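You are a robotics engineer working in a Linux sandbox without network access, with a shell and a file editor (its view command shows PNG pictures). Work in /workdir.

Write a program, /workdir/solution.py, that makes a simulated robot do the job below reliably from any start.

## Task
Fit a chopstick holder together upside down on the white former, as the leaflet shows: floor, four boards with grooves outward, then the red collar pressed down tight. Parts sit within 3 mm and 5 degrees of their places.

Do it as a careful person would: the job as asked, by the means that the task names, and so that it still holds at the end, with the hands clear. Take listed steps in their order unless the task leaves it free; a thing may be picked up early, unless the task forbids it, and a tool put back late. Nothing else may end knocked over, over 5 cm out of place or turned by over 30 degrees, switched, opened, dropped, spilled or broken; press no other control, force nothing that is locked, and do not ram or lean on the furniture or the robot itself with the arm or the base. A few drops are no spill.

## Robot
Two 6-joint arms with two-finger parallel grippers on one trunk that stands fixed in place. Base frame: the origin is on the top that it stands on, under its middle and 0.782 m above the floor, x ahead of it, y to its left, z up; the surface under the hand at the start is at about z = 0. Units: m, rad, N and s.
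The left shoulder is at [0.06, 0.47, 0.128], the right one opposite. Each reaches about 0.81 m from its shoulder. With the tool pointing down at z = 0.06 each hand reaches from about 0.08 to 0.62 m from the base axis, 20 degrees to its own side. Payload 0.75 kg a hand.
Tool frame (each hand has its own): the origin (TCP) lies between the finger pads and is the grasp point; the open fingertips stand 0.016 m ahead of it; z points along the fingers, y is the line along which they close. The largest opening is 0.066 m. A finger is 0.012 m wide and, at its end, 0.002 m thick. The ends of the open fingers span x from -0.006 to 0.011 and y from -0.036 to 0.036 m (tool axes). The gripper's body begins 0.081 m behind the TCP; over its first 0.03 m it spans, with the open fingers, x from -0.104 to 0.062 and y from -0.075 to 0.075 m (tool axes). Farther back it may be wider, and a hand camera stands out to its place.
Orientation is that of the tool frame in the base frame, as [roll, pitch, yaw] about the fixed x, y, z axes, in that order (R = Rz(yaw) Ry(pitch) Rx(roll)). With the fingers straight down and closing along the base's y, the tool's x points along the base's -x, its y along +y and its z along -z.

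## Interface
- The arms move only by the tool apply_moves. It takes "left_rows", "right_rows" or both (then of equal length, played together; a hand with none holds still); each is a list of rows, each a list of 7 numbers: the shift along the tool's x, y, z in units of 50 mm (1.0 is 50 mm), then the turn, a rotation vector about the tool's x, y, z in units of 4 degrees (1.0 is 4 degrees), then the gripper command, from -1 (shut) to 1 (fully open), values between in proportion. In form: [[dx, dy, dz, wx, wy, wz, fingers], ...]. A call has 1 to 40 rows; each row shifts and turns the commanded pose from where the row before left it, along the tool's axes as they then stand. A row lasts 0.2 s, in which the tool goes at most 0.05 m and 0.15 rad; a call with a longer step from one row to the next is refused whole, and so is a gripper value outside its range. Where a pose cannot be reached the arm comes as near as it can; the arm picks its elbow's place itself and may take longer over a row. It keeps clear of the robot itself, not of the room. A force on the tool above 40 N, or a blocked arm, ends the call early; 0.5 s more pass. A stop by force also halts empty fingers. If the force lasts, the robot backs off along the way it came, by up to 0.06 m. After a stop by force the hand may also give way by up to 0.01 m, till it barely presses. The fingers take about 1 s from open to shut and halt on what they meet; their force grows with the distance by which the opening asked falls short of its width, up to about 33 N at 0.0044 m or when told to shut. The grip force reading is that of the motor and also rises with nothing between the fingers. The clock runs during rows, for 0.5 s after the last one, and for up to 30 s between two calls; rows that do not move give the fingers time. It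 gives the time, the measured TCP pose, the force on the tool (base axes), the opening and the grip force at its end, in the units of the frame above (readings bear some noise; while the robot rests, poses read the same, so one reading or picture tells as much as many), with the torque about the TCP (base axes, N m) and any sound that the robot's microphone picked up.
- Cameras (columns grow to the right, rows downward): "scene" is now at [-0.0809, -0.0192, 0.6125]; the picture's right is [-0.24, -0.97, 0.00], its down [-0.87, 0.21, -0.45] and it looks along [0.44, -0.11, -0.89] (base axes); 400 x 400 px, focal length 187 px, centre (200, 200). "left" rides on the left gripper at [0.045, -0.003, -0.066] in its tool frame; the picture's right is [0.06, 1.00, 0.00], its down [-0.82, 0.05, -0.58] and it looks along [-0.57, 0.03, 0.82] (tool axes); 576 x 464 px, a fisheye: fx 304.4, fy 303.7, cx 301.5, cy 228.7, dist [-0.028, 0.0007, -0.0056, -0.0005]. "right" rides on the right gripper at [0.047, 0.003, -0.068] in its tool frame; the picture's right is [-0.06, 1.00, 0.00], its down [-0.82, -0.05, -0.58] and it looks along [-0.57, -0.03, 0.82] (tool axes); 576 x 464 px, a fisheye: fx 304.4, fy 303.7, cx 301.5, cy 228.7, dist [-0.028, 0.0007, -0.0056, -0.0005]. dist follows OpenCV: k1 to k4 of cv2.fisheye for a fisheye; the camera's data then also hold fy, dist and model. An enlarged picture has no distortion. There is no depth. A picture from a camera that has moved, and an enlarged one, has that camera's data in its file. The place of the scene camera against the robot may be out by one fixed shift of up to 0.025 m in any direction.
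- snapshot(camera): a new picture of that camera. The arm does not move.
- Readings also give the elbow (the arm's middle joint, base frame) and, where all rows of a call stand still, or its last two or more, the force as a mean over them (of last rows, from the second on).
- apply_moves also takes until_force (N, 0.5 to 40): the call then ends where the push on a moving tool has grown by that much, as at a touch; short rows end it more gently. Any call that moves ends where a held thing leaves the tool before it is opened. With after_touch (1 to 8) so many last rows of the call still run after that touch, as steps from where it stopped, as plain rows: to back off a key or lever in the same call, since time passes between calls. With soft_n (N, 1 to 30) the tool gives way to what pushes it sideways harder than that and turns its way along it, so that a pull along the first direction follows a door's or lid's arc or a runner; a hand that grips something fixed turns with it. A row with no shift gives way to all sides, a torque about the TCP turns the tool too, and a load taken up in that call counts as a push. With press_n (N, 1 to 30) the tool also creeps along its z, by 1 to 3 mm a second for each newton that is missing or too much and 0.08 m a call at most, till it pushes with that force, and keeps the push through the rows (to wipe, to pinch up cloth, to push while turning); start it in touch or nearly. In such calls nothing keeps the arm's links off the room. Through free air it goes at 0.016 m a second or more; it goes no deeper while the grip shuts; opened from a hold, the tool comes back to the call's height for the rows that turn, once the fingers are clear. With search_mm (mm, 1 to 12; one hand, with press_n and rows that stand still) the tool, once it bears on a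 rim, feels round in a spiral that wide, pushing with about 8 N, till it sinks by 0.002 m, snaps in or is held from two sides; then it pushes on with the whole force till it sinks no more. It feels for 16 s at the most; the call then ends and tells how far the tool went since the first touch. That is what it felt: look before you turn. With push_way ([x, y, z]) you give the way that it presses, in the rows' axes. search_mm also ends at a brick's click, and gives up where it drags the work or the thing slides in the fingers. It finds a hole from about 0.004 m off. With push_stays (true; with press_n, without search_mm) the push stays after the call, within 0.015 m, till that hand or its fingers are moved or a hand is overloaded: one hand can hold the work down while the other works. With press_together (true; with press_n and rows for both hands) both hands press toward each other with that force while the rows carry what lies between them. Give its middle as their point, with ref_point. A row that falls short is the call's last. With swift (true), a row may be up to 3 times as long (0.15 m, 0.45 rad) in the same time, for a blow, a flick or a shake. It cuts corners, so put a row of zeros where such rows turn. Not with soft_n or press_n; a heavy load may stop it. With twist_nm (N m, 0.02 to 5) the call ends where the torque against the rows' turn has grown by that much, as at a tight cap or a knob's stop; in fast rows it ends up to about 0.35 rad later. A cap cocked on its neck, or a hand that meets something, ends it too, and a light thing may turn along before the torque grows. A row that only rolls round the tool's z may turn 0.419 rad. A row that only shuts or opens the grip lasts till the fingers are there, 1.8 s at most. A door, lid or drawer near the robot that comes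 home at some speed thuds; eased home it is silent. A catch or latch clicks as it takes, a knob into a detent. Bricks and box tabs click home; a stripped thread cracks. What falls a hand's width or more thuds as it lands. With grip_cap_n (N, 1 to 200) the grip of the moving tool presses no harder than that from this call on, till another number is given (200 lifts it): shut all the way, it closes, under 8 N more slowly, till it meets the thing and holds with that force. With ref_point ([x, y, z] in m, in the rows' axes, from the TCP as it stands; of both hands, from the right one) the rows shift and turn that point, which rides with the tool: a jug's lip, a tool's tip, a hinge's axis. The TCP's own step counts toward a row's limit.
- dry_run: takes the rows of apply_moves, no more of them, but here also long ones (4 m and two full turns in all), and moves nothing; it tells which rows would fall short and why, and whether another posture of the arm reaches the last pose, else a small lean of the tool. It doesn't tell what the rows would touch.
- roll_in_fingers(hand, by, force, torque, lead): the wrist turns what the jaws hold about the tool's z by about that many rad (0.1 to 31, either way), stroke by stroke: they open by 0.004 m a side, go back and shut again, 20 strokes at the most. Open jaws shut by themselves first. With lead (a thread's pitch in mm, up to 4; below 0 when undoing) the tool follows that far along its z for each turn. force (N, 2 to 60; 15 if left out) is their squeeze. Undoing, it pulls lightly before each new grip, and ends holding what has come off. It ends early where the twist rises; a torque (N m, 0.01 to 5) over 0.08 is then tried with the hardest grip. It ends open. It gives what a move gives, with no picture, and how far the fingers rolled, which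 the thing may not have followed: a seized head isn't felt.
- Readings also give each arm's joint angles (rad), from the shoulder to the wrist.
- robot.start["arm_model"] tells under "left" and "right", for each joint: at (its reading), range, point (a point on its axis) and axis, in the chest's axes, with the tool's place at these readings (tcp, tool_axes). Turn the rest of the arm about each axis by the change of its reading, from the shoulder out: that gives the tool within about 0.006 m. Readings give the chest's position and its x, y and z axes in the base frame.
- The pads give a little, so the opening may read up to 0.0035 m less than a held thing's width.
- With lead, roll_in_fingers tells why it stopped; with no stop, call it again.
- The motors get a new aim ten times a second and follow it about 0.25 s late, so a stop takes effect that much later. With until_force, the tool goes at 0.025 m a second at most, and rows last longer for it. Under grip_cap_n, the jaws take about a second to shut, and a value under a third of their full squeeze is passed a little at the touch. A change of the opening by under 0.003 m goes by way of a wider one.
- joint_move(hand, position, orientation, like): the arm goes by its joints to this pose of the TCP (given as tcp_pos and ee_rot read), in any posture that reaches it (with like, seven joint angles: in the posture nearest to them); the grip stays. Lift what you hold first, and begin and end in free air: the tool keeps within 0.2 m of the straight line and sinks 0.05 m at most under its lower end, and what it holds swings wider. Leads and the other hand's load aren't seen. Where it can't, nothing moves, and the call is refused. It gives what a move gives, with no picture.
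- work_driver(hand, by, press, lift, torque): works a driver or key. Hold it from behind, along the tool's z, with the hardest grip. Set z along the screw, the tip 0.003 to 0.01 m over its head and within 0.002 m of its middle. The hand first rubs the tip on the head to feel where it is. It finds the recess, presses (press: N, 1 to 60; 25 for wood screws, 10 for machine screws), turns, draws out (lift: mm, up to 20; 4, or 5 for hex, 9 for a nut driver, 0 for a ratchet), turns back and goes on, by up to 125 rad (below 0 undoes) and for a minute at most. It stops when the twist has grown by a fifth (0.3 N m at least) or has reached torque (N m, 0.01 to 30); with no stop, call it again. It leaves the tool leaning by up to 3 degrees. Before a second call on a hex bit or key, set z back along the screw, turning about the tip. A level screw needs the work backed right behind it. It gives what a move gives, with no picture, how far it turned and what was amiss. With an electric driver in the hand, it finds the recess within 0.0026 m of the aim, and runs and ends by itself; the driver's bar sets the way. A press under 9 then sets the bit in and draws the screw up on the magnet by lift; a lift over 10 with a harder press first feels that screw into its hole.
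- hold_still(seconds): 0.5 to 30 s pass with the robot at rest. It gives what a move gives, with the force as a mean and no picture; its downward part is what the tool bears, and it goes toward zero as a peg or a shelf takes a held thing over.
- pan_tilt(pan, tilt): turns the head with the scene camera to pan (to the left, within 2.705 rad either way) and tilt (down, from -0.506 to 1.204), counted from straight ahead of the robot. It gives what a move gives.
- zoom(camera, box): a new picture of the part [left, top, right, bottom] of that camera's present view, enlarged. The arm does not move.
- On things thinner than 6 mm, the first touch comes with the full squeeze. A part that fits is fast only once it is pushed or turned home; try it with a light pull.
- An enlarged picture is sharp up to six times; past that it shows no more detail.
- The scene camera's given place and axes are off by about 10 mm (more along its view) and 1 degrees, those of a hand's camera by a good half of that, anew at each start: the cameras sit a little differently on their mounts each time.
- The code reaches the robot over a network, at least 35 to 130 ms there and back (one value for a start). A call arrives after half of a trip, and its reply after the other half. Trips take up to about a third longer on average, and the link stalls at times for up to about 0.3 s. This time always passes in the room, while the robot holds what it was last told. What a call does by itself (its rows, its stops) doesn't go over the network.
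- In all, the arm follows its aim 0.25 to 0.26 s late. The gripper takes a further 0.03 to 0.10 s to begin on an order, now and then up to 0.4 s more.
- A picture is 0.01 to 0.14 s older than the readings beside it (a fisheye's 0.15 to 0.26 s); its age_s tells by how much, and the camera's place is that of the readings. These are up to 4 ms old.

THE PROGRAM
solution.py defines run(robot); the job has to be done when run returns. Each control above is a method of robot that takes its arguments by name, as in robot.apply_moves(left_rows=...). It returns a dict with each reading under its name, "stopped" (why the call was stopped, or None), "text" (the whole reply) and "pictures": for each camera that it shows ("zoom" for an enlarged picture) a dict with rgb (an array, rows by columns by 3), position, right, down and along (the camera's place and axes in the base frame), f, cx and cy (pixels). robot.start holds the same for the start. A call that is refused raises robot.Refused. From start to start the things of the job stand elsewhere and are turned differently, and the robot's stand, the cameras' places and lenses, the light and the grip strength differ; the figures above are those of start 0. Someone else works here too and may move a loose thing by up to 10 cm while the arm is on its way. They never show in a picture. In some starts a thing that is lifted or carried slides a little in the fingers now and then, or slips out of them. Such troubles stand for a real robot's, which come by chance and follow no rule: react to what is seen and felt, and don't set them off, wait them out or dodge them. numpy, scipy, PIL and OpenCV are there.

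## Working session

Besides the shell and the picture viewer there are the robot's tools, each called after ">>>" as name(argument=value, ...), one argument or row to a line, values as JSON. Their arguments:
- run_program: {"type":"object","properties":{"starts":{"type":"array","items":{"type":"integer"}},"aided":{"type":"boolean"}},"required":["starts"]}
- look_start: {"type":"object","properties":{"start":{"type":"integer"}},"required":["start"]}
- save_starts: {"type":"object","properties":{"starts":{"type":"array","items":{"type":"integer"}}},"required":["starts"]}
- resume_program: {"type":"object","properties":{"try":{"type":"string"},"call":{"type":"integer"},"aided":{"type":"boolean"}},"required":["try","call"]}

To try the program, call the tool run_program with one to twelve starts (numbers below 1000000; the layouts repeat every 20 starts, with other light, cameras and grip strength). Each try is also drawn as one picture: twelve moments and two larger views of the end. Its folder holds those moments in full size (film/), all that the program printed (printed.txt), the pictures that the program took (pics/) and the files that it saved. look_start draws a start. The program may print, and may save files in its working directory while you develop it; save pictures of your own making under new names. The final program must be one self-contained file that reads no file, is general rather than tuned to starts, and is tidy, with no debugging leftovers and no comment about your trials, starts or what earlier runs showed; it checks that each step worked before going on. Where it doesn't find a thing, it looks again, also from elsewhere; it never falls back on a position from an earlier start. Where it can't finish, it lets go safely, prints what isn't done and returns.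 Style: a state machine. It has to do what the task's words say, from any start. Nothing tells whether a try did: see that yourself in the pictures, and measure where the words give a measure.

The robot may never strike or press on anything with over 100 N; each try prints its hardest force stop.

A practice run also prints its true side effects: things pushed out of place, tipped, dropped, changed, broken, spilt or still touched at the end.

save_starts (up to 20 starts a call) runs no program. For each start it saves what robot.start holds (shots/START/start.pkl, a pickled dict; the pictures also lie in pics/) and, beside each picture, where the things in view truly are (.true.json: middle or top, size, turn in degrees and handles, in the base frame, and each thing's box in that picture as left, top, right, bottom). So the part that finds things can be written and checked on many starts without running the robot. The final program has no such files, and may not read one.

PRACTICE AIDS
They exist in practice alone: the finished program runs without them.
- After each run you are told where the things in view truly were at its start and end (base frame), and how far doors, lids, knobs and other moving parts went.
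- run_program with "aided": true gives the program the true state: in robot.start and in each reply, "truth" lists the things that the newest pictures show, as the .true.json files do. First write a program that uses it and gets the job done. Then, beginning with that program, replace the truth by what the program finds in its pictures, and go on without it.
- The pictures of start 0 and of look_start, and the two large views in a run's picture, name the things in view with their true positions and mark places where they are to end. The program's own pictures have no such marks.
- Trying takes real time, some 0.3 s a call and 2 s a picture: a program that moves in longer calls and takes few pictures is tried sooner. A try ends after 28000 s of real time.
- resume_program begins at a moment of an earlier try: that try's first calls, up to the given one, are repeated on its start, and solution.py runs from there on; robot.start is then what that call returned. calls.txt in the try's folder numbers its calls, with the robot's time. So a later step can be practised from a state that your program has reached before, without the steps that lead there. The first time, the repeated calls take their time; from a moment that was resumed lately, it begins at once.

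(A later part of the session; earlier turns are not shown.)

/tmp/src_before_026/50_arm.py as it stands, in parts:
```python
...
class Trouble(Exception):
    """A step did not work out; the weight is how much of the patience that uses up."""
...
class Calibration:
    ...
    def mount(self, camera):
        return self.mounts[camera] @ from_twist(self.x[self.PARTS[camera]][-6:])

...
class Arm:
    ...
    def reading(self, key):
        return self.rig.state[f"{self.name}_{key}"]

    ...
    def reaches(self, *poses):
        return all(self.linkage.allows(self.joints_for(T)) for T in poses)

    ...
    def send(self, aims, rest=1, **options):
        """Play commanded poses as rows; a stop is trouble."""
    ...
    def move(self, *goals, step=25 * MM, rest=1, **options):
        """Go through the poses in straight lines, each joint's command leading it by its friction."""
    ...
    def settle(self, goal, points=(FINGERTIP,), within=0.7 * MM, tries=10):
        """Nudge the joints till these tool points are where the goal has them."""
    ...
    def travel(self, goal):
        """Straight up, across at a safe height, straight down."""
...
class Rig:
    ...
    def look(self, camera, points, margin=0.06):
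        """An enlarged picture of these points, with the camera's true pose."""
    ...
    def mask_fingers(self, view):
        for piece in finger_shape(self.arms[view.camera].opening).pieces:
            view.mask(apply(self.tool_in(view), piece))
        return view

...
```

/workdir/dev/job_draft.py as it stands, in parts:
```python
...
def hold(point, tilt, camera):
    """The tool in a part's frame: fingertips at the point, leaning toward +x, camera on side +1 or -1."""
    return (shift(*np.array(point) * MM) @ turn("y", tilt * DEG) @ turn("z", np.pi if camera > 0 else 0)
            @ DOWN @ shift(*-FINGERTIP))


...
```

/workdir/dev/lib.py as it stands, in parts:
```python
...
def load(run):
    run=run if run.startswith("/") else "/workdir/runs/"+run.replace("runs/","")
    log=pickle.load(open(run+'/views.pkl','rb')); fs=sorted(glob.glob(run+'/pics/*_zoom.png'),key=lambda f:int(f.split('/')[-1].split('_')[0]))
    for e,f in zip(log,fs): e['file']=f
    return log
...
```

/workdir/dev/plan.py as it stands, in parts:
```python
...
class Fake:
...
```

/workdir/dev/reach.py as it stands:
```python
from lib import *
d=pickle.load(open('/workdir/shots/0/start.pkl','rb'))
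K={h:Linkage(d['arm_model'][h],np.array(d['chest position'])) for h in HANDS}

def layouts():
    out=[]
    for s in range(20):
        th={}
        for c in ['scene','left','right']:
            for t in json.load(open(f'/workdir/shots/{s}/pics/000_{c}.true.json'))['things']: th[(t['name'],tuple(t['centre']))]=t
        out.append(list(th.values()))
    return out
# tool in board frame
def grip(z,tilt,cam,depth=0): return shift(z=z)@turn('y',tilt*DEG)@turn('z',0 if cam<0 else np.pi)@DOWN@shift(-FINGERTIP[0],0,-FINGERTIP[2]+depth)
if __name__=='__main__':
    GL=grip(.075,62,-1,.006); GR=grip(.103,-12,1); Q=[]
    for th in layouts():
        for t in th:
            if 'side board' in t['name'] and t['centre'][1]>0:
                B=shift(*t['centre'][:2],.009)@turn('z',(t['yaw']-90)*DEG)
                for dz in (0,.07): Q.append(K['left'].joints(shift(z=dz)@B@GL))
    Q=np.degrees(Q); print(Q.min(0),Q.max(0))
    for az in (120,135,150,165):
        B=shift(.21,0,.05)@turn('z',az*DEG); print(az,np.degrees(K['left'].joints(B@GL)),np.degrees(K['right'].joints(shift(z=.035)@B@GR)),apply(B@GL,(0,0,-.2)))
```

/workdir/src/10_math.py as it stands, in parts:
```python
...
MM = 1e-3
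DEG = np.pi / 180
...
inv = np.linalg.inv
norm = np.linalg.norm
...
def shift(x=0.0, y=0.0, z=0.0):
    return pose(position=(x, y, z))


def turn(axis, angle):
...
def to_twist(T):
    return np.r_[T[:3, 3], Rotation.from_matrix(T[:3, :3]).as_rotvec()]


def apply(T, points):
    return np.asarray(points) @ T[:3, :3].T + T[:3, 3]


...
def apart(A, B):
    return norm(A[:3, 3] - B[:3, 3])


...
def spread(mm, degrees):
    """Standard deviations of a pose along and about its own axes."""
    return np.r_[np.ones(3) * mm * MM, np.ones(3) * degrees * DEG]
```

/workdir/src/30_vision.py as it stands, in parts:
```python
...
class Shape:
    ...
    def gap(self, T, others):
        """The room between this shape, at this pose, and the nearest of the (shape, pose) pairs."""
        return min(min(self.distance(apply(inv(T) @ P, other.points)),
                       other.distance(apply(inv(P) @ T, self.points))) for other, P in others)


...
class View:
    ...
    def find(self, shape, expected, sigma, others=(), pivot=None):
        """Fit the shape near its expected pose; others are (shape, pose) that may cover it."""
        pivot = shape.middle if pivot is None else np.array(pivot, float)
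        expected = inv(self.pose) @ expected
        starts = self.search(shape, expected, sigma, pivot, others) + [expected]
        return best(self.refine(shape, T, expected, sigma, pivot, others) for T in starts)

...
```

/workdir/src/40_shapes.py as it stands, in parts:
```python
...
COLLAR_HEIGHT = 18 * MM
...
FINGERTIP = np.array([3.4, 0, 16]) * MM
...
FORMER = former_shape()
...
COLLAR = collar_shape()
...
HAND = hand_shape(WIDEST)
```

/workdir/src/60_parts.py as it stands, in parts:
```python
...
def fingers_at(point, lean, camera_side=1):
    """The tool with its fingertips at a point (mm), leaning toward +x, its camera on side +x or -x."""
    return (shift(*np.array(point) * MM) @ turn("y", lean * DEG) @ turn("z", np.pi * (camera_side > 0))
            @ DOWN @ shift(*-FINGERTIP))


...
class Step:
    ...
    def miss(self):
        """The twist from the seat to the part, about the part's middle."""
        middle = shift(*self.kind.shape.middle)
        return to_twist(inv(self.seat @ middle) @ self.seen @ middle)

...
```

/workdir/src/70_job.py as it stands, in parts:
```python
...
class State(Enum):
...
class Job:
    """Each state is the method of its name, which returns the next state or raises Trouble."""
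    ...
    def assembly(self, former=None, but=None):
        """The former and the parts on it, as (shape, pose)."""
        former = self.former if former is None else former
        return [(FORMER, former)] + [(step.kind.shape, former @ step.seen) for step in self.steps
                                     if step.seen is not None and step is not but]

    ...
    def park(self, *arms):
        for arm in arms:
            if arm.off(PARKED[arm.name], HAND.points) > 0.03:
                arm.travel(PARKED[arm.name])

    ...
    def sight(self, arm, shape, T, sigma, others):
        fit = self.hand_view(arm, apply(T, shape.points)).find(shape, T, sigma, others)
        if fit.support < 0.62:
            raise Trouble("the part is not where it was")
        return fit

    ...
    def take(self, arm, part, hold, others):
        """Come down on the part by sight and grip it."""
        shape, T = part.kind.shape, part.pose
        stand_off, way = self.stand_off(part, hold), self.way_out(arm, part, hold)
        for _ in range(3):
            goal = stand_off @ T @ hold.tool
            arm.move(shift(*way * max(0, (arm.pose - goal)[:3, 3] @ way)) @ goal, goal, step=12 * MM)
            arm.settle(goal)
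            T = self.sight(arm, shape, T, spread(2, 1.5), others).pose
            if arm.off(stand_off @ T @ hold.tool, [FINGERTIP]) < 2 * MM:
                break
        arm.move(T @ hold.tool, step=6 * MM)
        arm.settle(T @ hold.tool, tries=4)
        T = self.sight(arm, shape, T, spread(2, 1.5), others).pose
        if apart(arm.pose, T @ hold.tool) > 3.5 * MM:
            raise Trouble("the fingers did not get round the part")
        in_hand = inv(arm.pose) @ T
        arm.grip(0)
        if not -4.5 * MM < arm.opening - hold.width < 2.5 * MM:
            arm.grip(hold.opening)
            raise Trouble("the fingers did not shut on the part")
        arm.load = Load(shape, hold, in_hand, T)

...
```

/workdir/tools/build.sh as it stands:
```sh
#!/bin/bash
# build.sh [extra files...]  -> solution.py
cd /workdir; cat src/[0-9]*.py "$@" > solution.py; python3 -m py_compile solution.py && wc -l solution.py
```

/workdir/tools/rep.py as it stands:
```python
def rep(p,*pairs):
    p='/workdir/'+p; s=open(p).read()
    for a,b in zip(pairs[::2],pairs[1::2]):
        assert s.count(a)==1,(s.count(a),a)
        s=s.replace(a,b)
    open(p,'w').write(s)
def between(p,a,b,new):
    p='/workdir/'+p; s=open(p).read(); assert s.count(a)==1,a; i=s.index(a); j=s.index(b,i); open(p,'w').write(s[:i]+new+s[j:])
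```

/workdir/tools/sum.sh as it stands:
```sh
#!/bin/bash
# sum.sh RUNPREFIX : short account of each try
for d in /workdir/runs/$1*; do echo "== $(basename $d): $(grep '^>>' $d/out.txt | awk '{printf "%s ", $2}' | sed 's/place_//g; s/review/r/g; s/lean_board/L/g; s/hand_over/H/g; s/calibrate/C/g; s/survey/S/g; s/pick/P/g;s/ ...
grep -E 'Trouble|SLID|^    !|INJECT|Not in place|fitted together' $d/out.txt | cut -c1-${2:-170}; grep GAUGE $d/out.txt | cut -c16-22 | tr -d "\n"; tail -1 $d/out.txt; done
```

>>> run_program(
  starts=[300,301,302,303,305,307,308,309],
  aided=true,
)

```text
start 300: the program ran to its end; ended at 659 s after 432 calls; force stops 0; side effects: none; picture: runs/026_start300/film.png
truly, at the start (base frame, m): narrow side board middle [0.251, 0.103, 0.068], turned -87.0 degrees; narrow side board middle [0.369, -0.331, 0.068], turned -94.0 degrees; wide side board middle [0.411, 0.112, 0.068], turned -87.0 degrees; wide side board middle [0.331, 0.108, 0.068], turned -87.0 degrees; floor piece middle [0.282, 0.01, 0.028], turned -87.0 degrees; clamping collar middle [0.262, -0.324, 0.018], turned 4.0 degrees; gluing former middle [0.325, -0.15, 0.06], turned -90.0 degrees; rough wooden holder middle [0.285, 0.27, 0.032], turned -160.0 degrees; rough wooden holder middle [0.37, 0.29, 0.032], turned -162.0 degrees; parts board middle [0.329, 0.062, 0.014], turned -87.0 degrees; rough wooden holder middle [0.455, 0.315, 0.032], turned -157.0 degrees; parts board middle [0.283, -0.361, 0.014], turned -94.0 degrees; holder leaflet middle [0.614, -0.074, 0.133], turned -87.0 degrees; rough wooden holder middle [0.35, 0.44, 0.032], turned -110.0 degrees; rough wooden holder middle [0.58, 0.25, 0.059], turned -62.0 degrees; rough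 wooden holder middle [0.525, -0.381, 0.059], turned -82.0 degrees
truly, at the end (base frame, m): narrow side board middle [0.325, -0.121, 0.073], turned 180.0 degrees; narrow side board middle [0.325, -0.179, 0.073], turned 0.0 degrees; wide side board middle [0.354, -0.15, 0.073], turned 90.0 degrees; wide side board middle [0.296, -0.15, 0.073], turned -90.0 degrees; floor piece middle [0.325, -0.15, 0.116], turned -90.0 degrees; clamping collar middle [0.325, -0.15, 0.071], turned 90.0 degrees; rough wooden holder middle [0.35, 0.44, 0.032], turned -110.0 degrees; grinder switch middle [0.448, -0.596, 0.068], slid to -0.0 (shut 0.0, open 0.012); rough wooden holder middle [0.285, 0.27, 0.032], turned -160.0 degrees; speed dial middle [0.339, -0.618, 0.025], turned to 90.0 degrees (shut 0.0, open 180.0); rough wooden holder middle [0.37, 0.29, 0.032], turned -162.0 degrees; angle grinder middle [0.414, -0.587, 0.034], turned -4.0 degrees; hand brush middle [0.32, 0.63, 0.039], turned -82.0 degrees; parts board middle [0.283, -0.361, 0.014], turned -94.0 degrees; rough wooden holder middle [0.455, 0.315, 0.032], turned -157.0 degrees; mounted sanding disc middle [0.535, -0.522, 0.05], turned -4.0 degrees
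truly, parts that move: grinder switch slides from 0 (shut) to 12 (open) mm: -0 at the start, -0 to -0 on the way, -0 at the end; sanding pad turns from 0 (shut) to 360 (open) degrees: -0 at the start, -0 to -0 on the way, -0 at the end; speed dial turns from 0 (shut) to 180 (open) degrees: 90 at the start, 90 to 90 on the way, 90 at the end

start 301: the program ran to its end; ended at 855 s after 515 calls; force stops 0; side effects: none; picture: runs/026_start301/film.png
truly, at the start (base frame, m): narrow side board middle [0.257, 0.096, 0.068], turned -89.0 degrees; narrow side board middle [0.357, -0.314, 0.068], turned -86.0 degrees; wide side board middle [0.417, 0.098, 0.068], turned -89.0 degrees; wide side board middle [0.337, 0.097, 0.068], turned -89.0 degrees; floor piece middle [0.284, 0.001, 0.028], turned -89.0 degrees; clamping collar middle [0.26, -0.42, 0.018], turned -93.0 degrees; gluing former middle [0.325, -0.15, 0.06], turned -90.0 degrees; rough wooden holder middle [0.285, 0.27, 0.032], turned -160.0 degrees; rough wooden holder middle [0.37, 0.29, 0.032], turned -162.0 degrees; parts board middle [0.333, 0.052, 0.014], turned -89.0 degrees; parts board middle [0.276, -0.355, 0.014], turned -86.0 degrees; rough wooden holder middle [0.455, 0.315, 0.032], turned -157.0 degrees; holder leaflet middle [0.594, -0.076, 0.133], turned -86.0 degrees; rough wooden holder middle [0.58, 0.25, 0.059], turned -62.0 degrees; rough wooden holder middle [0.525, -0.381, 0.059], turned -82.0 degrees; rough wooden holder middle [0.35, 0.44, 0.032], turned -110.0 degrees
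truly, at the end (base frame, m): narrow side board middle [0.325, -0.121, 0.073], turned 180.0 degrees; narrow side board middle [0.325, -0.179, 0.073], turned 0.0 degrees; wide side board middle [0.354, -0.15, 0.073], turned 90.0 degrees; wide side board middle [0.296, -0.15, 0.073], turned -90.0 degrees; floor piece middle [0.325, -0.15, 0.116], turned -90.0 degrees; clamping collar middle [0.325, -0.15, 0.07], turned -90.0 degrees; rough wooden holder middle [0.35, 0.44, 0.032], turned -110.0 degrees; grinder switch middle [0.448, -0.596, 0.068], slid to -0.0 (shut 0.0, open 0.012); rough wooden holder middle [0.285, 0.27, 0.032], turned -160.0 degrees; speed dial middle [0.339, -0.618, 0.025], turned to 90.0 degrees (shut 0.0, open 180.0); rough wooden holder middle [0.37, 0.29, 0.032], turned -162.0 degrees; angle grinder middle [0.414, -0.587, 0.034], turned -4.0 degrees; hand brush middle [0.32, 0.63, 0.039], turned -82.0 degrees; parts board middle [0.276, -0.355, 0.014], turned -86.0 degrees; rough wooden holder middle [0.455, 0.315, 0.032], turned -157.0 degrees; mounted sanding disc middle [0.535, -0.522, 0.05], turned -4.0 degrees
truly, parts that move: grinder switch slides from 0 (shut) to 12 (open) mm: -0 at the start, -0 to -0 on the way, -0 at the end; sanding pad turns from 0 (shut) to 360 (open) degrees: -0 at the start, -0 to -0 on the way, -0 at the end; speed dial turns from 0 (shut) to 180 (open) degrees: 90 at the start, 90 to 90 on the way, 90 at the end

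start 302: the program ran to its end; ended at 761 s after 485 calls; force stops 0; side effects: none; picture: runs/026_start302/film.png
truly, at the start (base frame, m): narrow side board middle [0.23, 0.092, 0.068], turned -84.0 degrees; narrow side board middle [0.385, -0.34, 0.068], turned -92.0 degrees; wide side board middle [0.389, 0.108, 0.068], turned -84.0 degrees; wide side board middle [0.31, 0.1, 0.068], turned -84.0 degrees; floor piece middle [0.265, 0.0, 0.028], turned -84.0 degrees; clamping collar middle [0.238, -0.398, 0.018], turned 82.0 degrees; gluing former middle [0.325, -0.15, 0.06], turned -90.0 degrees; rough wooden holder middle [0.285, 0.27, 0.032], turned -160.0 degrees; rough wooden holder middle [0.37, 0.29, 0.032], turned -162.0 degrees; parts board middle [0.31, 0.055, 0.014], turned -84.0 degrees; holder leaflet middle [0.601, -0.072, 0.133], turned -83.0 degrees; rough wooden holder middle [0.455, 0.315, 0.032], turned -157.0 degrees; parts board middle [0.3, -0.372, 0.014], turned -92.0 degrees; rough wooden holder middle [0.58, 0.25, 0.059], turned -62.0 degrees; rough wooden holder middle [0.35, 0.44, 0.032], turned -110.0 degrees; rough wooden holder middle [0.525, -0.381, 0.059], turned -82.0 degrees
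truly, at the end (base frame, m): narrow side board middle [0.325, -0.121, 0.073], turned 180.0 degrees; narrow side board middle [0.325, -0.179, 0.073], turned 0.0 degrees; wide side board middle [0.354, -0.15, 0.073], turned 90.0 degrees; wide side board middle [0.296, -0.15, 0.073], turned -90.0 degrees; floor piece middle [0.325, -0.15, 0.116], turned -90.0 degrees; clamping collar middle [0.325, -0.15, 0.07], turned -90.0 degrees; rough wooden holder middle [0.35, 0.44, 0.032], turned -110.0 degrees; grinder switch middle [0.448, -0.596, 0.068], slid to -0.0 (shut 0.0, open 0.012); rough wooden holder middle [0.285, 0.27, 0.032], turned -160.0 degrees; speed dial middle [0.339, -0.618, 0.025], turned to 90.0 degrees (shut 0.0, open 180.0); rough wooden holder middle [0.37, 0.29, 0.032], turned -162.0 degrees; angle grinder middle [0.414, -0.587, 0.034], turned -4.0 degrees; parts board middle [0.3, -0.372, 0.014], turned -92.0 degrees; hand brush middle [0.32, 0.63, 0.039], turned -82.0 degrees; rough wooden holder middle [0.455, 0.315, 0.032], turned -157.0 degrees; mounted sanding disc middle [0.535, -0.522, 0.05], turned -4.0 degrees
truly, parts that move: grinder switch slides from 0 (shut) to 12 (open) mm: -0 at the start, -0 to -0 on the way, -0 at the end; sanding pad turns from 0 (shut) to 360 (open) degrees: -0 at the start, -0 to -0 on the way, -0 at the end; speed dial turns from 0 (shut) to 180 (open) degrees: 90 at the start, 90 to 90 on the way, 90 at the end

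start 303: the program ran to its end; ended at 760 s after 466 calls; force stops 0; side effects: none; picture: runs/026_start303/film.png
truly, at the start (base frame, m): narrow side board middle [0.213, 0.185, 0.068], turned -86.0 degrees; narrow side board middle [0.379, -0.232, 0.068], turned -83.0 degrees; wide side board middle [0.372, 0.197, 0.068], turned -86.0 degrees; wide side board middle [0.293, 0.191, 0.068], turned -86.0 degrees; floor piece middle [0.245, 0.092, 0.028], turned -86.0 degrees; clamping collar middle [0.253, -0.363, 0.018], turned 172.0 degrees; gluing former middle [0.325, -0.05, 0.06], turned -90.0 degrees; rough wooden holder middle [0.285, 0.37, 0.032], turned -160.0 degrees; parts board middle [0.291, 0.146, 0.014], turned -86.0 degrees; rough wooden holder middle [0.37, 0.39, 0.032], turned -162.0 degrees; holder leaflet middle [0.577, 0.019, 0.133], turned -90.0 degrees; rough wooden holder middle [0.455, 0.415, 0.032], turned -157.0 degrees; parts board middle [0.299, -0.277, 0.014], turned -83.0 degrees; rough wooden holder middle [0.58, 0.35, 0.059], turned -62.0 degrees; rough wooden holder middle [0.35, 0.54, 0.032], turned -110.0 degrees; rough wooden holder middle [0.525, -0.281, 0.059], turned -82.0 degrees
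truly, at the end (base frame, m): narrow side board middle [0.325, -0.021, 0.073], turned 180.0 degrees; narrow side board middle [0.325, -0.079, 0.073], turned 0.0 degrees; wide side board middle [0.354, -0.05, 0.073], turned 90.0 degrees; wide side board middle [0.296, -0.05, 0.073], turned -90.0 degrees; floor piece middle [0.325, -0.05, 0.116], turned -90.0 degrees; clamping collar middle [0.325, -0.05, 0.07], turned -90.0 degrees; rough wooden holder middle [0.285, 0.37, 0.032], turned -160.0 degrees; speed dial middle [0.339, -0.518, 0.025], turned to 90.0 degrees (shut 0.0, open 180.0); grinder switch middle [0.448, -0.496, 0.068], slid to -0.0 (shut 0.0, open 0.012); rough wooden holder middle [0.37, 0.39, 0.032], turned -162.0 degrees; angle grinder middle [0.414, -0.487, 0.034], turned -4.0 degrees; rough wooden holder middle [0.35, 0.54, 0.032], turned -110.0 degrees; rough wooden holder middle [0.455, 0.415, 0.032], turned -157.0 degrees; sanding pad middle [0.535, -0.433, 0.049], turned to -0.0 degrees (shut 0.0, open 360.0); mounted sanding disc middle [0.535, -0.422, 0.05], turned -4.0 degrees; parts board middle [0.299, -0.277, 0.014], turned -83.0 degrees
truly, parts that move: grinder switch slides from 0 (shut) to 12 (open) mm: -0 at the start, -0 to -0 on the way, -0 at the end; sanding pad turns from 0 (shut) to 360 (open) degrees: -0 at the start, -0 to -0 on the way, -0 at the end; speed dial turns from 0 (shut) to 180 (open) degrees: 90 at the start, 90 to 90 on the way, 90 at the end

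start 305: the program ran to its end; ended at 703 s after 457 calls; force stops 0; side effects: none; picture: runs/026_start305/film.png
truly, at the start (base frame, m): narrow side board middle [0.185, 0.161, 0.068], turned -87.0 degrees; narrow side board middle [0.347, -0.281, 0.068], turned -93.0 degrees; wide side board middle [0.345, 0.168, 0.068], turned -87.0 degrees; wide side board middle [0.265, 0.164, 0.068], turned -87.0 degrees; floor piece middle [0.214, 0.067, 0.028], turned -87.0 degrees; clamping collar middle [0.233, -0.375, 0.018], turned 58.0 degrees; holder leaflet middle [0.512, -0.011, 0.133], turned -88.0 degrees; rough wooden holder middle [0.32, 0.34, 0.032], turned -162.0 degrees; gluing former middle [0.275, -0.1, 0.06], turned -90.0 degrees; rough wooden holder middle [0.235, 0.32, 0.032], turned -160.0 degrees; rough wooden holder middle [0.405, 0.365, 0.032], turned -157.0 degrees; rough wooden holder middle [0.53, 0.3, 0.059], turned -62.0 degrees; parts board middle [0.262, 0.119, 0.014], turned -87.0 degrees; rough wooden holder middle [0.3, 0.49, 0.032], turned -110.0 degrees; rough wooden holder middle [0.475, -0.331, 0.059], turned -82.0 degrees; parts board middle [0.261, -0.312, 0.014], turned -93.0 degrees
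truly, at the end (base frame, m): narrow side board middle [0.275, -0.071, 0.073], turned -180.0 degrees; narrow side board middle [0.275, -0.129, 0.073], turned 0.0 degrees; wide side board middle [0.304, -0.1, 0.073], turned 90.0 degrees; wide side board middle [0.246, -0.1, 0.073], turned -90.0 degrees; floor piece middle [0.275, -0.1, 0.116], turned -90.0 degrees; clamping collar middle [0.275, -0.1, 0.071], turned -90.0 degrees; grinder switch middle [0.398, -0.546, 0.068], slid to -0.0 (shut 0.0, open 0.012); rough wooden holder middle [0.32, 0.34, 0.032], turned -162.0 degrees; rough wooden holder middle [0.235, 0.32, 0.032], turned -160.0 degrees; rough wooden holder middle [0.3, 0.49, 0.032], turned -110.0 degrees; angle grinder middle [0.364, -0.537, 0.034], turned -4.0 degrees; speed dial middle [0.289, -0.568, 0.025], turned to 90.0 degrees (shut 0.0, open 180.0); rough wooden holder middle [0.405, 0.365, 0.032], turned -157.0 degrees; sanding pad middle [0.485, -0.482, 0.049], turned to -0.0 degrees (shut 0.0, open 360.0); mounted sanding disc middle [0.485, -0.472, 0.05], turned -4.0 degrees; rough wooden holder middle [0.475, -0.331, 0.059], turned -82.0 degrees
truly, parts that move: grinder switch slides from 0 (shut) to 12 (open) mm: -0 at the start, -0 to -0 on the way, -0 at the end; sanding pad turns from 0 (shut) to 360 (open) degrees: -0 at the start, -0 to -0 on the way, -0 at the end; speed dial turns from 0 (shut) to 180 (open) degrees: 90 at the start, 90 to 90 on the way, 90 at the end

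start 307: the program ran to its end; ended at 966 s after 581 calls; force stops 0; side effects: none; picture: runs/026_start307/film.png
truly, at the start (base frame, m): narrow side board middle [0.239, 0.216, 0.068], turned -95.0 degrees; narrow side board middle [0.381, -0.238, 0.068], turned -79.0 degrees; wide side board middle [0.399, 0.201, 0.068], turned -95.0 degrees; wide side board middle [0.319, 0.209, 0.068], turned -95.0 degrees; floor piece middle [0.256, 0.119, 0.028], turned -95.0 degrees; clamping collar middle [0.234, -0.321, 0.018], turned -141.0 degrees; grinder switch middle [0.448, -0.496, 0.068], slid to -0.0 (shut 0.0, open 0.012); angle grinder middle [0.414, -0.487, 0.034], turned -4.0 degrees; speed dial middle [0.339, -0.518, 0.025], turned to 90.0 degrees (shut 0.0, open 180.0); sanding pad middle [0.535, -0.432, 0.049], turned to -0.0 degrees (shut 0.0, open 360.0); mounted sanding disc middle [0.535, -0.422, 0.05], turned -4.0 degrees; rough wooden holder middle [0.525, -0.281, 0.059], turned -82.0 degrees; parts board middle [0.305, -0.289, 0.014], turned -79.0 degrees; rough wooden holder middle [0.285, 0.37, 0.032], turned -160.0 degrees; worn sanding disc middle [0.557, -0.612, -0.021], turned -90.0 degrees; rough wooden holder middle [0.37, 0.39, 0.032], turned -162.0 degrees
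truly, at the end (base frame, m): narrow side board middle [0.325, -0.021, 0.073], turned 180.0 degrees; narrow side board middle [0.325, -0.079, 0.073], turned 0.0 degrees; wide side board middle [0.354, -0.05, 0.073], turned 90.0 degrees; wide side board middle [0.296, -0.05, 0.073], turned -90.0 degrees; floor piece middle [0.325, -0.05, 0.116], turned -90.0 degrees; clamping collar middle [0.325, -0.05, 0.07], turned -90.0 degrees; rough wooden holder middle [0.285, 0.37, 0.032], turned -160.0 degrees; grinder switch middle [0.448, -0.496, 0.068], slid to -0.0 (shut 0.0, open 0.012); speed dial middle [0.339, -0.518, 0.025], turned to 90.0 degrees (shut 0.0, open 180.0); rough wooden holder middle [0.37, 0.39, 0.032], turned -162.0 degrees; angle grinder middle [0.414, -0.487, 0.034], turned -4.0 degrees; rough wooden holder middle [0.35, 0.54, 0.032], turned -110.0 degrees; rough wooden holder middle [0.455, 0.415, 0.032], turned -157.0 degrees; sanding pad middle [0.535, -0.432, 0.049], turned to -0.0 degrees (shut 0.0, open 360.0); mounted sanding disc middle [0.535, -0.422, 0.05], turned -4.0 degrees; parts board middle [0.305, -0.289, 0.014], turned -79.0 degrees
truly, parts that move: grinder switch slides from 0 (shut) to 12 (open) mm: -0 at the start, -0 to -0 on the way, -0 at the end; speed dial turns from 0 (shut) to 180 (open) degrees: 90 at the start, 90 to 90 on the way, 90 at the end; sanding pad turns from 0 (shut) to 360 (open) degrees: -0 at the start, -0 to -0 on the way, -0 at the end

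start 308: the program ran to its end; ended at 611 s after 387 calls; force stops 0; side effects: none; picture: runs/026_start308/film.png
truly, at the start (base frame, m): narrow side board middle [0.18, 0.173, 0.068], turned -91.0 degrees; narrow side board middle [0.38, -0.293, 0.068], turned -93.0 degrees; wide side board middle [0.34, 0.171, 0.068], turned -91.0 degrees; wide side board middle [0.26, 0.172, 0.068], turned -91.0 degrees; floor piece middle [0.204, 0.078, 0.028], turned -91.0 degrees; clamping collar middle [0.172, -0.305, 0.018], turned 143.0 degrees; gluing former middle [0.275, -0.1, 0.06], turned -90.0 degrees; rough wooden holder middle [0.32, 0.34, 0.032], turned -162.0 degrees; rough wooden holder middle [0.235, 0.32, 0.032], turned -160.0 degrees; rough wooden holder middle [0.405, 0.365, 0.032], turned -157.0 degrees; parts board middle [0.255, 0.127, 0.014], turned -91.0 degrees; rough wooden holder middle [0.53, 0.3, 0.059], turned -62.0 degrees; holder leaflet middle [0.546, -0.041, 0.133], turned -93.0 degrees; rough wooden holder middle [0.3, 0.49, 0.032], turned -110.0 degrees; parts board middle [0.294, -0.324, 0.014], turned -93.0 degrees; rough wooden holder middle [0.475, -0.331, 0.059], turned -82.0 degrees
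truly, at the end (base frame, m): narrow side board middle [0.275, -0.071, 0.073], turned 180.0 degrees; narrow side board middle [0.275, -0.129, 0.073], turned 0.0 degrees; wide side board middle [0.304, -0.1, 0.073], turned 90.0 degrees; wide side board middle [0.246, -0.1, 0.073], turned -90.0 degrees; floor piece middle [0.275, -0.1, 0.116], turned -90.0 degrees; clamping collar middle [0.275, -0.1, 0.071], turned 90.0 degrees; grinder switch middle [0.398, -0.546, 0.068], slid to -0.0 (shut 0.0, open 0.012); rough wooden holder middle [0.32, 0.34, 0.032], turned -162.0 degrees; angle grinder middle [0.364, -0.537, 0.034], turned -4.0 degrees; speed dial middle [0.289, -0.568, 0.025], turned to 90.0 degrees (shut 0.0, open 180.0); rough wooden holder middle [0.3, 0.49, 0.032], turned -110.0 degrees; rough wooden holder middle [0.235, 0.32, 0.032], turned -160.0 degrees; rough wooden holder middle [0.405, 0.365, 0.032], turned -157.0 degrees; sanding pad middle [0.485, -0.483, 0.049], turned to -0.0 degrees (shut 0.0, open 360.0); mounted sanding disc middle [0.485, -0.472, 0.05], turned -4.0 degrees; parts board middle [0.294, -0.324, 0.014], turned -93.0 degrees
truly, parts that move: grinder switch slides from 0 (shut) to 12 (open) mm: -0 at the start, -0 to -0 on the way, -0 at the end; sanding pad turns from 0 (shut) to 360 (open) degrees: -0 at the start, -0 to -0 on the way, -0 at the end; speed dial turns from 0 (shut) to 180 (open) degrees: 90 at the start, 90 to 90 on the way, 90 at the end

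start 309: the program ran to its end; ended at 704 s after 421 calls; force stops 0; side effects: none; picture: runs/026_start309/film.png
truly, at the start (base frame, m): narrow side board middle [0.26, 0.198, 0.068], turned -89.0 degrees; narrow side board middle [0.432, -0.221, 0.068], turned -89.0 degrees; wide side board middle [0.42, 0.199, 0.068], turned -89.0 degrees; wide side board middle [0.34, 0.199, 0.068], turned -89.0 degrees; floor piece middle [0.287, 0.103, 0.028], turned -89.0 degrees; clamping collar middle [0.218, -0.218, 0.017], turned 11.0 degrees; gluing former middle [0.325, -0.05, 0.06], turned -90.0 degrees; rough wooden holder middle [0.285, 0.37, 0.032], turned -160.0 degrees; rough wooden holder middle [0.37, 0.39, 0.032], turned -162.0 degrees; holder leaflet middle [0.617, -0.012, 0.133], turned -89.0 degrees; parts board middle [0.348, -0.257, 0.014], turned -89.0 degrees; parts board middle [0.336, 0.154, 0.014], turned -89.0 degrees; rough wooden holder middle [0.525, -0.281, 0.059], turned -82.0 degrees; rough wooden holder middle [0.455, 0.415, 0.032], turned -157.0 degrees; rough wooden holder middle [0.58, 0.35, 0.059], turned -62.0 degrees; rough wooden holder middle [0.35, 0.54, 0.032], turned -110.0 degrees
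truly, at the end (base frame, m): narrow side board middle [0.325, -0.021, 0.073], turned 180.0 degrees; narrow side board middle [0.325, -0.079, 0.073], turned 0.0 degrees; wide side board middle [0.354, -0.05, 0.073], turned 90.0 degrees; wide side board middle [0.296, -0.05, 0.073], turned -90.0 degrees; floor piece middle [0.325, -0.05, 0.116], turned -90.0 degrees; clamping collar middle [0.325, -0.05, 0.07], turned 90.0 degrees; rough wooden holder middle [0.285, 0.37, 0.032], turned -160.0 degrees; grinder switch middle [0.448, -0.496, 0.068], slid to -0.0 (shut 0.0, open 0.012); speed dial middle [0.339, -0.518, 0.025], turned to 90.0 degrees (shut 0.0, open 180.0); rough wooden holder middle [0.37, 0.39, 0.032], turned -162.0 degrees; angle grinder middle [0.414, -0.487, 0.034], turned -4.0 degrees; rough wooden holder middle [0.35, 0.54, 0.032], turned -110.0 degrees; rough wooden holder middle [0.455, 0.415, 0.032], turned -157.0 degrees; sanding pad middle [0.535, -0.433, 0.049], turned to -0.0 degrees (shut 0.0, open 360.0); mounted sanding disc middle [0.535, -0.422, 0.05], turned -4.0 degrees; parts board middle [0.348, -0.257, 0.014], turned -89.0 degrees
truly, parts that move: grinder switch slides from 0 (shut) to 12 (open) mm: -0 at the start, -0 to -0 on the way, -0 at the end; sanding pad turns from 0 (shut) to 360 (open) degrees: -0 at the start, -0 to -0 on the way, -0 at the end; speed dial turns from 0 (shut) to 180 (open) degrees: 90 at the start, 90 to 90 on the way, 90 at the end
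```

```bash
cd /workdir; bash tools/sum.sh 026 130
```

```text
== 026_start300: C S P floor r P board r L r P H board r L r P H board r P H board r L r L r L r P collar r G press r G finish 
The holder is fitted together.
 71.62  70.92 cpu 40 s, 110 pictures
== 026_start301: C S P floor r P board r L r P H board r L r P REC r P S P H board r L r L r P H board r L r L r L r P collar r G press r G press r G finish 
Trouble in PICK: the fingers did not get round the part
The holder is fitted together.
 71.83  71.28  69.89 cpu 54 s, 126 pictures
== 026_start302: C S P floor r P board r P H board r L r P H board r L r L r P H board r L r L r L r P collar r G press r G press r G finish 
   SLID NARROW pic 51 [ 0.5  -0.32  2.66] [ 0.31  0.34 -0.06] tips now [  3.06   0.06 103.33]
   SLID WIDE pic 63 [-0.    0.02  3.05] [ 0.02 -0.1  -0.02] tips now [-6.35  0.03 76.39]
The holder is fitted together.
 71.75  71.38  70.53 cpu 46 s, 115 pictures
== 026_start303: C S P floor r P board r L r P H board r L r P H board r L r L r P H board r L r L r L r L r P collar r G press r G finish 
The holder is fitted together.
 71.89  70.52 cpu 44 s, 110 pictures
== 026_start305: C S P floor r P board r P H board r L r P H board r L r P H board r L r L r P REC r P S P REC r P S P collar r G press r G finish 
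    ! call 347 right at [201.7 -426.3 63.9 | -87.7 157.1 -0.4] ["right hand out of reach, approached as far as the arm can: row 5 
Trouble in PICK: the right arm fell short
    ! call 368 right at [201.7 -426.6 65.7 | -87.4 157.0 -0.2] ["right hand out of reach, approached as far as the arm can: row 5 
Trouble in PICK: the right arm fell short
The holder is fitted together.
 71.59  70.97 cpu 51 s, 119 pictures
== 026_start307: C S P floor r P board r L r P H board r L r P H board r L r P REC r P S P H board REC r S P H H board r L r L r S P collar r G press r G finish 
   SLID NARROW pic 46 [-1.33 -0.24  0.07] [-0.69  4.2  -0.2 ] tips now [-6.17 -0.07 71.18]
Trouble in PICK: the fingers did not get round the part
    ! call 330 right at [341.1 -109.5 170.2 | 144.4 -97.5 12.9] ["right joints allow a turn about the tool's z of: [3.84, -2.094]"
Trouble in PLACE_BOARD: stopped in row 1 (right hand): the held thing left the tool; the commanded pose is now the measured one
   SLID WIDE pic 118 [ 0.11 -0.05  4.99] [-0.13  0.72  0.02] tips now [ -1.26  -0.03 103.17]
   SLID WIDE pic 123 [-1.41 -0.04  2.19] [-0.21 19.84  0.45] tips now [ 4.84 -0.03 76.09]
   SLID WIDE pic 129 [-0.43  0.03  4.06] [-0.2   0.36  0.19] tips now [ 3.33 -0.05 99.55]
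The holder is fitted together.
 71.15  70.41 cpu 89 s, 161 pictures
== 026_start308: C S P floor r P board r P H board r L r P H board r L r P H board r L r L r P collar r G press r G finish 
The holder is fitted together.
 71.43  70.89 cpu 38 s, 102 pictures
== 026_start309: C S P floor r P board r L r P H board r L r P H board r L r L r P H board r L r P collar r G press r G finish 
   SLID FLOOR pic 28 [-1.47  0.81  2.43] [-0.61 -0.28  0.4 ] tips now [-0.52  0.02 -2.95]
The holder is fitted together.
 71.62  70.19 cpu 40 s, 109 pictures
```

```bash
cd /workdir; for s in 301 309 302 300; do echo "== $s"; grep -E 'press z|GAUGE' runs/026_start$s/out.txt | python3 -c "
import sys,re
o=[]
for l in sys.stdin:
    if 'GAUGE' in l: print(' '.join(o)); o=[]; print(l.strip()[:90])
    else:
        n=re.findall(r'-?\d+\.?\d*',l)
        if float(n[0])<100: o.append('%s/%s/%s'%(n[0],n[1],n[4]))
"; done
```

```text
== 301

GAUGE centre 71.83 [-0.18 -0.72  0.12] [[0.325, -0.15, 0.072]]
87.3/1.6/1.3 86.2/1.7/2.1 84.2/2.7/1.2 83.4/2.5/1.4 82.2/2.7/1.9 81.7/2.2/1.2 81.3/1.6/4.0 80.9/1.0/5.5
GAUGE centre 71.28 [ 0.55  0.43 -0.69] [[0.325, -0.15, 0.071]]
86.4/2.3/2.0 85.4/2.3/1.0 84.2/2.5/1.1 83.2/2.5/2.2 81.2/3.5/1.6 80.5/3.2/3.7 80.3/2.4/4.7 80.1/1.6/5.2 80.0/0.7/5.9 79.8/-0.1/8.6
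GAUGE centre 69.89 [ 0.27  0.24 -0.49] [[0.325, -0.15, 0.07]]
== 309

GAUGE centre 71.62 [-0.83  0.29  0.19] [[0.325, -0.05, 0.072]]
86.2/4.0/1.7 84.9/4.3/1.7 83.3/4.9/1.6 82.0/5.2/0.6 81.5/4.7/1.5 80.4/4.8/2.2 80.0/4.2/3.2 79.2/4.0/5.4 78.9/3.3/5.4 78.8/2.4/5.5 78.9/1.3/5.9
GAUGE centre 70.19 [-0.46 -0.57  0.32] [[0.325, -0.05, 0.07]]
== 302

GAUGE centre 71.75 [-0.56 -0.37 -0.06] [[0.325, -0.15, 0.072]]
86.1/2.5/0.9 85.6/2.0/1.2 83.9/2.7/1.4 82.8/2.8/2.1 81.2/3.4/1.4 80.8/2.8/1.0 80.5/2.1/2.0 80.0/1.6/2.7 79.6/1.0/5.2
GAUGE centre 71.38 [ 0.3  -0.04 -0.18] [[0.325, -0.15, 0.071]]
85.4/2.9/1.1 84.7/2.6/0.9 84.0/2.3/0.9 82.6/2.7/0.8 82.1/2.2/0.7 81.1/2.3/2.1 80.7/1.7/2.3 79.6/1.8/3.4 79.3/1.1/4.2 79.0/0.3/7.8
GAUGE centre 70.53 [ 0.01  0.23 -0.07] [[0.325, -0.15, 0.07]]
== 300

GAUGE centre 71.62 [ 0.57 -0.72 -0.48] [[0.325, -0.15, 0.072]]
85.9/2.0/1.7 84.2/2.7/1.3 83.7/2.2/1.4 82.5/2.4/2.3 81.5/2.4/1.1 80.7/2.2/2.9 80.2/1.7/5.0 79.9/1.0/6.3
GAUGE centre 70.92 [ 0.2  -0.69 -0.24] [[0.325, -0.15, 0.071]]
```

```bash
cd /workdir; for s in 301 307; do grep -B9 'did not get round' runs/026_start$s/out.txt | cut -c1-120; done; grep -m1 '! call 347' runs/026_start305/out.txt | cut -c1-900; python3 - <<'E'
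import pickle,numpy as np
np.set_printoptions(precision=3,suppress=True)
m=pickle.load(open('/workdir/runs/026_start305/moves.pkl','rb'))
for e in m:
    if 343<=e['call']<=348: print(e['call'],e['q1'],e['a1'])
E
```

```text
    . pic 57 right NARROW sup 0.41 d [-0.0 -1.4 0.3 | -0.1 -1.8 0.4]
    . pic 57 right NARROW sup 0.32 d [-0.1 -0.4 -0.2 | 0.1 -4.7 0.2]
   REVIEW [-0.3 -0.3 0.3|0.3 0.3 0.1] [-0.0 1.3 0.4|-0.2 -0.1 -0.0] [0.1 0.3 0.2|-0.1 0.0 -0.1]
>> pick near wide board call 201 pic 58 t 309.5
    . pic 58 left WIDE sup 0.91 d [0.4 0.1 0.4 | 0.1 -0.1 -0.0]
    ~ settle left 0.8 -> 0.6 in 3 call 210
    . pic 59 left WIDE sup 0.91 d [-0.4 -0.3 0.2 | 0.1 0.1 0.1]
    ~ settle left 1.0 -> 0.4 in 4 call 216
    . pic 60 left WIDE sup 0.85 d [-0.4 -0.7 0.4 | 0.0 -3.6 -0.0]
Trouble in PICK: the fingers did not get round the part
    . pic 73 right WIDE sup 0.22 d [-0.0 -0.9 0.2 | 0.4 1.9 0.0]
    . pic 73 right WIDE sup 0.23 d [-0.1 1.0 -0.7 | -0.1 -3.6 -0.3]
   REVIEW [-0.2 0.7 0.6|0.5 -0.3 2.1] [0.2 2.4 0.0|-0.5 0.1 0.0] [-0.1 -1.2 0.0|0.3 -0.1 -0.0] [-0.6 -0.3 0.4|-0.0 -0.6 
>> pick far wide board call 261 pic 74 t 399.4
    . pic 74 left WIDE sup 0.89 d [0.8 3.1 1.9 | 0.2 0.2 0.2]
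    ~ settle left 0.5 -> 0.5 in 0 call 267
    . pic 75 left WIDE sup 0.89 d [0.1 -0.3 -0.3 | 0.0 -0.1 0.1]
    ~ settle left 0.7 -> 0.3 in 2 call 271
    . pic 76 left WIDE sup 0.87 d [-0.5 0.3 1.0 | 0.1 -3.6 -0.0]
Trouble in PICK: the fingers did not get round the part
    ! call 347 right at [201.7 -426.3 63.9 | -87.7 157.1 -0.4] ["right hand out of reach, approached as far as the arm can: row 5 (row 5: the arm would meet the robot's body; short by 0.01 m and 0.0 rad)", "right joints allow a turn about the tool's z of: [1.396, 0.0]"]
345 [ 0.308 -0.453  2.402  0.025  1.173 -0.66 ] [ 0.305 -0.443  2.4    0.024  1.162 -0.665]
348 [-0.318 -0.25   1.663  0.016  1.731 -0.325] [-0.319 -0.253  1.656  0.018  1.731 -0.325]
```

```bash
cd /workdir; python3 - <<'E'
import sys; sys.path.insert(0,'tools')
from rep import *
rep('src/70_job.py','''        arm.move(T @ hold.tool, step=6 * MM)
        arm.settle(T @ hold.tool, tries=4)
        T = self.sight(arm, shape, T, spread(2, 1.5), others).pose
        if apart(arm.pose, T @ hold.tool) > 3.5 * MM:
            raise Trouble("the fingers did not get round the part")
''','''        for _ in range(2):
            arm.move(T @ hold.tool, step=6 * MM)
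            arm.settle(T @ hold.tool, tries=4)
            T = self.sight(arm, shape, T, spread(2, 1.5), others).pose
            if apart(arm.pose, T @ hold.tool) < 3.5 * MM:
                break
        else:
            raise Trouble("the fingers did not get round the part")
''')
E
grep -E '^>> (press|gauge)' runs/026_start301/out.txt runs/026_start309/out.txt
cat > /tmp/watch.py <<'E'
import sys; sys.path.insert(0,'/workdir/dev')
from plan import *
j=Job(Fake())
for F in ((.325,-.2),(.325,-.15),(.325,-.1),(.325,-.05),(.275,-.1),(.275,-.05)):
    former=shift(*F); touch=former@shift(z=.08)@turn('z',270*DEG)@fingers_at((0,0,0),0); out=[]
    for az,r,z,lean in product((110,),(170,200,240),(170,200),(45,55)):
        g=former@turn('z',az*DEG)@fingers_at((r,0,z),lean,-1); g2=former@turn('z',az*DEG)@fingers_at((r,0,z),lean-20,1)
        for n,t in(('up',g),('dn',g2)):
            C=t@j.rig.calibration.mount('left'); c=apply(inv(C),apply(former,(0,0,.07)))
            if j.left.reaches(t): out.append('%s r%d z%d l%d gap%d off%d el%d'%(n,r,z,lean,HAND.gap(t,[(HAND,touch)])*1e3,np.degrees(np.arctan2(c[1],c[2])),np.degrees(np.arcsin((C[2,3]-.07)/norm(c)))))
    print(F,len(out),' | '.join(out[:5]))
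E
python3 /tmp/watch.py
```

```text
runs/026_start301/out.txt:>> gauge_collar  call 461 pic 118 t 747.3
runs/026_start301/out.txt:>> press_collar  call 467 pic 120 t 757.6
runs/026_start301/out.txt:>> gauge_collar  call 485 pic 121 t 790.2
runs/026_start301/out.txt:>> press_collar  call 491 pic 123 t 800.6
runs/026_start301/out.txt:>> gauge_collar  call 508 pic 124 t 836.9
runs/026_start309/out.txt:>> gauge_collar  call 390 pic 104 t 633.8
runs/026_start309/out.txt:>> press_collar  call 396 pic 106 t 646.3
runs/026_start309/out.txt:>> gauge_collar  call 414 pic 107 t 684.6
(0.325, -0.2) 12 dn r170 z170 l45 gap39 off-2 el32 | dn r170 z170 l55 gap53 off-9 el29 | dn r170 z200 l45 gap40 off-7 el37 | dn r170 z200 l55 gap48 off-14 el34 | dn r200 z170 l45 gap59 off0 el29
(0.325, -0.15) 18 up r170 z170 l45 gap48 off-36 el43 | dn r170 z170 l45 gap39 off-2 el32 | dn r170 z170 l55 gap53 off-9 el29 | up r170 z200 l45 gap43 off-32 el47 | dn r170 z200 l45 gap40 off-7 el37
(0.325, -0.1) 20 up r170 z170 l45 gap48 off-36 el43 | dn r170 z170 l45 gap39 off-2 el32 | dn r170 z170 l55 gap53 off-9 el29 | up r170 z200 l45 gap43 off-32 el47 | dn r170 z200 l45 gap40 off-7 el37
(0.325, -0.05) 23 up r170 z170 l45 gap48 off-36 el43 | dn r170 z170 l45 gap39 off-2 el32 | dn r170 z170 l55 gap53 off-9 el29 | up r170 z200 l45 gap43 off-32 el47 | dn r170 z200 l45 gap40 off-7 el37
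(0.275, -0.1) 12 dn r170 z170 l45 gap39 off-2 el32 | dn r170 z170 l55 gap53 off-9 el29 | dn r170 z200 l45 gap40 off-7 el37 | dn r170 z200 l55 gap48 off-14 el34 | dn r200 z170 l45 gap59 off0 el29
(0.275, -0.05) 20 up r170 z170 l45 gap48 off-36 el43 | dn r170 z170 l45 gap39 off-2 el32 | dn r170 z170 l55 gap53 off-9 el29 | up r170 z200 l45 gap43 off-32 el47 | dn r170 z200 l45 gap40 off-7 el37
```

```bash
cd /workdir; cat > dev/mkres.py <<'E'
"""mkres.py RUN PIC : stub that restores the calibration of a run, with all parts on the former -> /tmp/res.py"""
import sys,pickle
e=pickle.load(open('/workdir/runs/%s/views.pkl'%sys.argv[1],'rb'))[int(sys.argv[2])]
open('/tmp/res.py','w').write(f'''

def _restore(self):
    c=self.rig.calibration; self.rig.tag='resume'
    c.mounts={{k:np.array(v) for k,v in { {k:v.tolist() for k,v in e['mounts'].items()} }.items()}}
    c.x=np.array({e['x'].tolist()}); self.former=self.former_seen=np.array({e['former'].tolist()})
    self.calibrated=set(self.arms)
    for s in self.steps: s.seen=s.seat
    return State.GAUGE_COLLAR
Job.calibrate=_restore
''')
E
python3 dev/mkres.py 026_start309 105
cat > dev/exp_press.py <<'E'

def _press(self):
    self.rig.tag='exp'
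    arm, collar = self.right, self.collar
    collar.pushes += 1
    touch = (self.former @ shift(z=collar.seen[2, 3] + COLLAR_HEIGHT) @ turn("z", 270*DEG) @ fingers_at((0, 0, 0), 0))
    arm.travel(shift(z=0.06) @ touch)
    arm.settle(shift(z=0.06) @ touch)
    arm.move(shift(z=0.005) @ touch, step=6 * MM, rest=8)
    self.left.travel(self.former@turn('z',110*DEG)@fingers_at((200,0,170),35))
    self.left.send([],rest=3)
    F={}
    def height(cam):
        v=self.rig.look(cam,apply(self.former,FORMER.points),0.02)
        if cam!='scene': self.rig.mask_fingers(v)
        hand=[(HAND,arm.pose)]
        if cam not in F: F[cam]=v.find(FORMER,self.former,spread(3,[.6,.6,.8]),self.assembly()[1:]+hand).pose
        f=v.find(COLLAR,F[cam]@collar.seat,spread([0.01,0.01,4],1.5),self.assembly(F[cam],but=collar)+hand)
        return '%s %.2f %s'%(cam,f.support,np.r_[apply(inv(F[cam])@f.pose,COLLAR.middle)*1e3,np.degrees(to_twist(inv(F[cam]@collar.seat)@f.pose)[3:])]),apply(inv(F[cam])@f.pose,COLLAR.middle)[2]
    z0=height('left')[1]
    for _ in range(30):
        arm.send([shift(z=-.7 * MM) @ arm.aim], rest=3)
        a,z=height('left')
        print('EXP %.1f'%(apply(arm.pose,FINGERTIP)[2]*1e3),arm.reading('ft_force')[2],a,height('scene')[0])
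        if z0-z>collar.miss[2]-.1*MM or arm.reading('ft_force')[2]>20: break
    arm.move(shift(z=0.07) @ touch, step=6 * MM)
    print('EXP up',height('left')[0],height('scene')[0])
    self.park(self.left)
    return State.GAUGE_COLLAR
Job.press_collar=_press
E
bash tools/build.sh dev/hooks.py /tmp/res.py dev/exp_press.py
```

```text
1990 solution.py
```

>>> resume_program(
  try="026_start309",
  call=395,
  aided=true,
)

```text
start 309: the program crashed; ended at 646 s after 0 calls; force stops 0; side effects: none; picture: runs/027_start309/film.png
truly, at the start (base frame, m): narrow side board middle [0.26, 0.198, 0.068], turned -89.0 degrees; narrow side board middle [0.432, -0.221, 0.068], turned -89.0 degrees; wide side board middle [0.42, 0.199, 0.068], turned -89.0 degrees; wide side board middle [0.34, 0.199, 0.068], turned -89.0 degrees; floor piece middle [0.287, 0.103, 0.028], turned -89.0 degrees; clamping collar middle [0.218, -0.218, 0.017], turned 11.0 degrees; gluing former middle [0.325, -0.05, 0.06], turned -90.0 degrees; rough wooden holder middle [0.285, 0.37, 0.032], turned -160.0 degrees; rough wooden holder middle [0.37, 0.39, 0.032], turned -162.0 degrees; holder leaflet middle [0.617, -0.012, 0.133], turned -89.0 degrees; parts board middle [0.348, -0.257, 0.014], turned -89.0 degrees; parts board middle [0.336, 0.154, 0.014], turned -89.0 degrees; rough wooden holder middle [0.525, -0.281, 0.059], turned -82.0 degrees; rough wooden holder middle [0.455, 0.415, 0.032], turned -157.0 degrees; rough wooden holder middle [0.58, 0.35, 0.059], turned -62.0 degrees; rough wooden holder middle [0.35, 0.54, 0.032], turned -110.0 degrees
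truly, at the end (base frame, m): narrow side board middle [0.325, -0.021, 0.073], turned 180.0 degrees; narrow side board middle [0.325, -0.079, 0.073], turned 0.0 degrees; wide side board middle [0.354, -0.05, 0.073], turned 90.0 degrees; wide side board middle [0.296, -0.05, 0.073], turned -90.0 degrees; floor piece middle [0.325, -0.05, 0.116], turned -90.0 degrees; clamping collar middle [0.325, -0.05, 0.072], turned 90.0 degrees; parts board middle [0.348, -0.257, 0.014], turned -89.0 degrees; gluing former middle [0.325, -0.05, 0.06], turned -90.0 degrees; rough wooden holder middle [0.525, -0.281, 0.059], turned -82.0 degrees; rough wooden holder middle [0.285, 0.37, 0.032], turned -160.0 degrees; rough wooden holder middle [0.37, 0.39, 0.032], turned -162.0 degrees; rough wooden holder middle [0.35, 0.54, 0.032], turned -110.0 degrees; holder leaflet middle [0.617, -0.012, 0.133], turned -89.0 degrees; rough wooden holder middle [0.455, 0.415, 0.032], turned -157.0 degrees; mounted sanding disc middle [0.535, -0.422, 0.05], turned -4.0 degrees; sanding pad middle [0.535, -0.433, 0.049], turned to -0.0 degrees (shut 0.0, open 360.0)
truly, parts that move: grinder switch slides from 0 (shut) to 12 (open) mm: -0 at the start, -0 to -0 on the way, -0 at the end; sanding pad turns from 0 (shut) to 360 (open) degrees: -0 at the start, -0 to -0 on the way, -0 at the end
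Traceback (most recent call last):
  File "solution.py", line 1948, in run
    try: _run(robot)
         ~~~~^^^^^^^
  File "solution.py", line 1870, in run
    Job(robot).run()
    ~~~^^^^^^^
  File "solution.py", line 1101, in __init__
    self.rig = Rig(robot)
               ~~~^^^^^^^
  File "solution.py", line 886, in __init__
    mounts = {hand: inv(self.arms[hand].read_pose()) @ self.stated_pose(self.lenses[hand]) for hand in HANDS}
                                                                        ~~~~~~~~~~~^^^^^^
KeyError: 'left'
```

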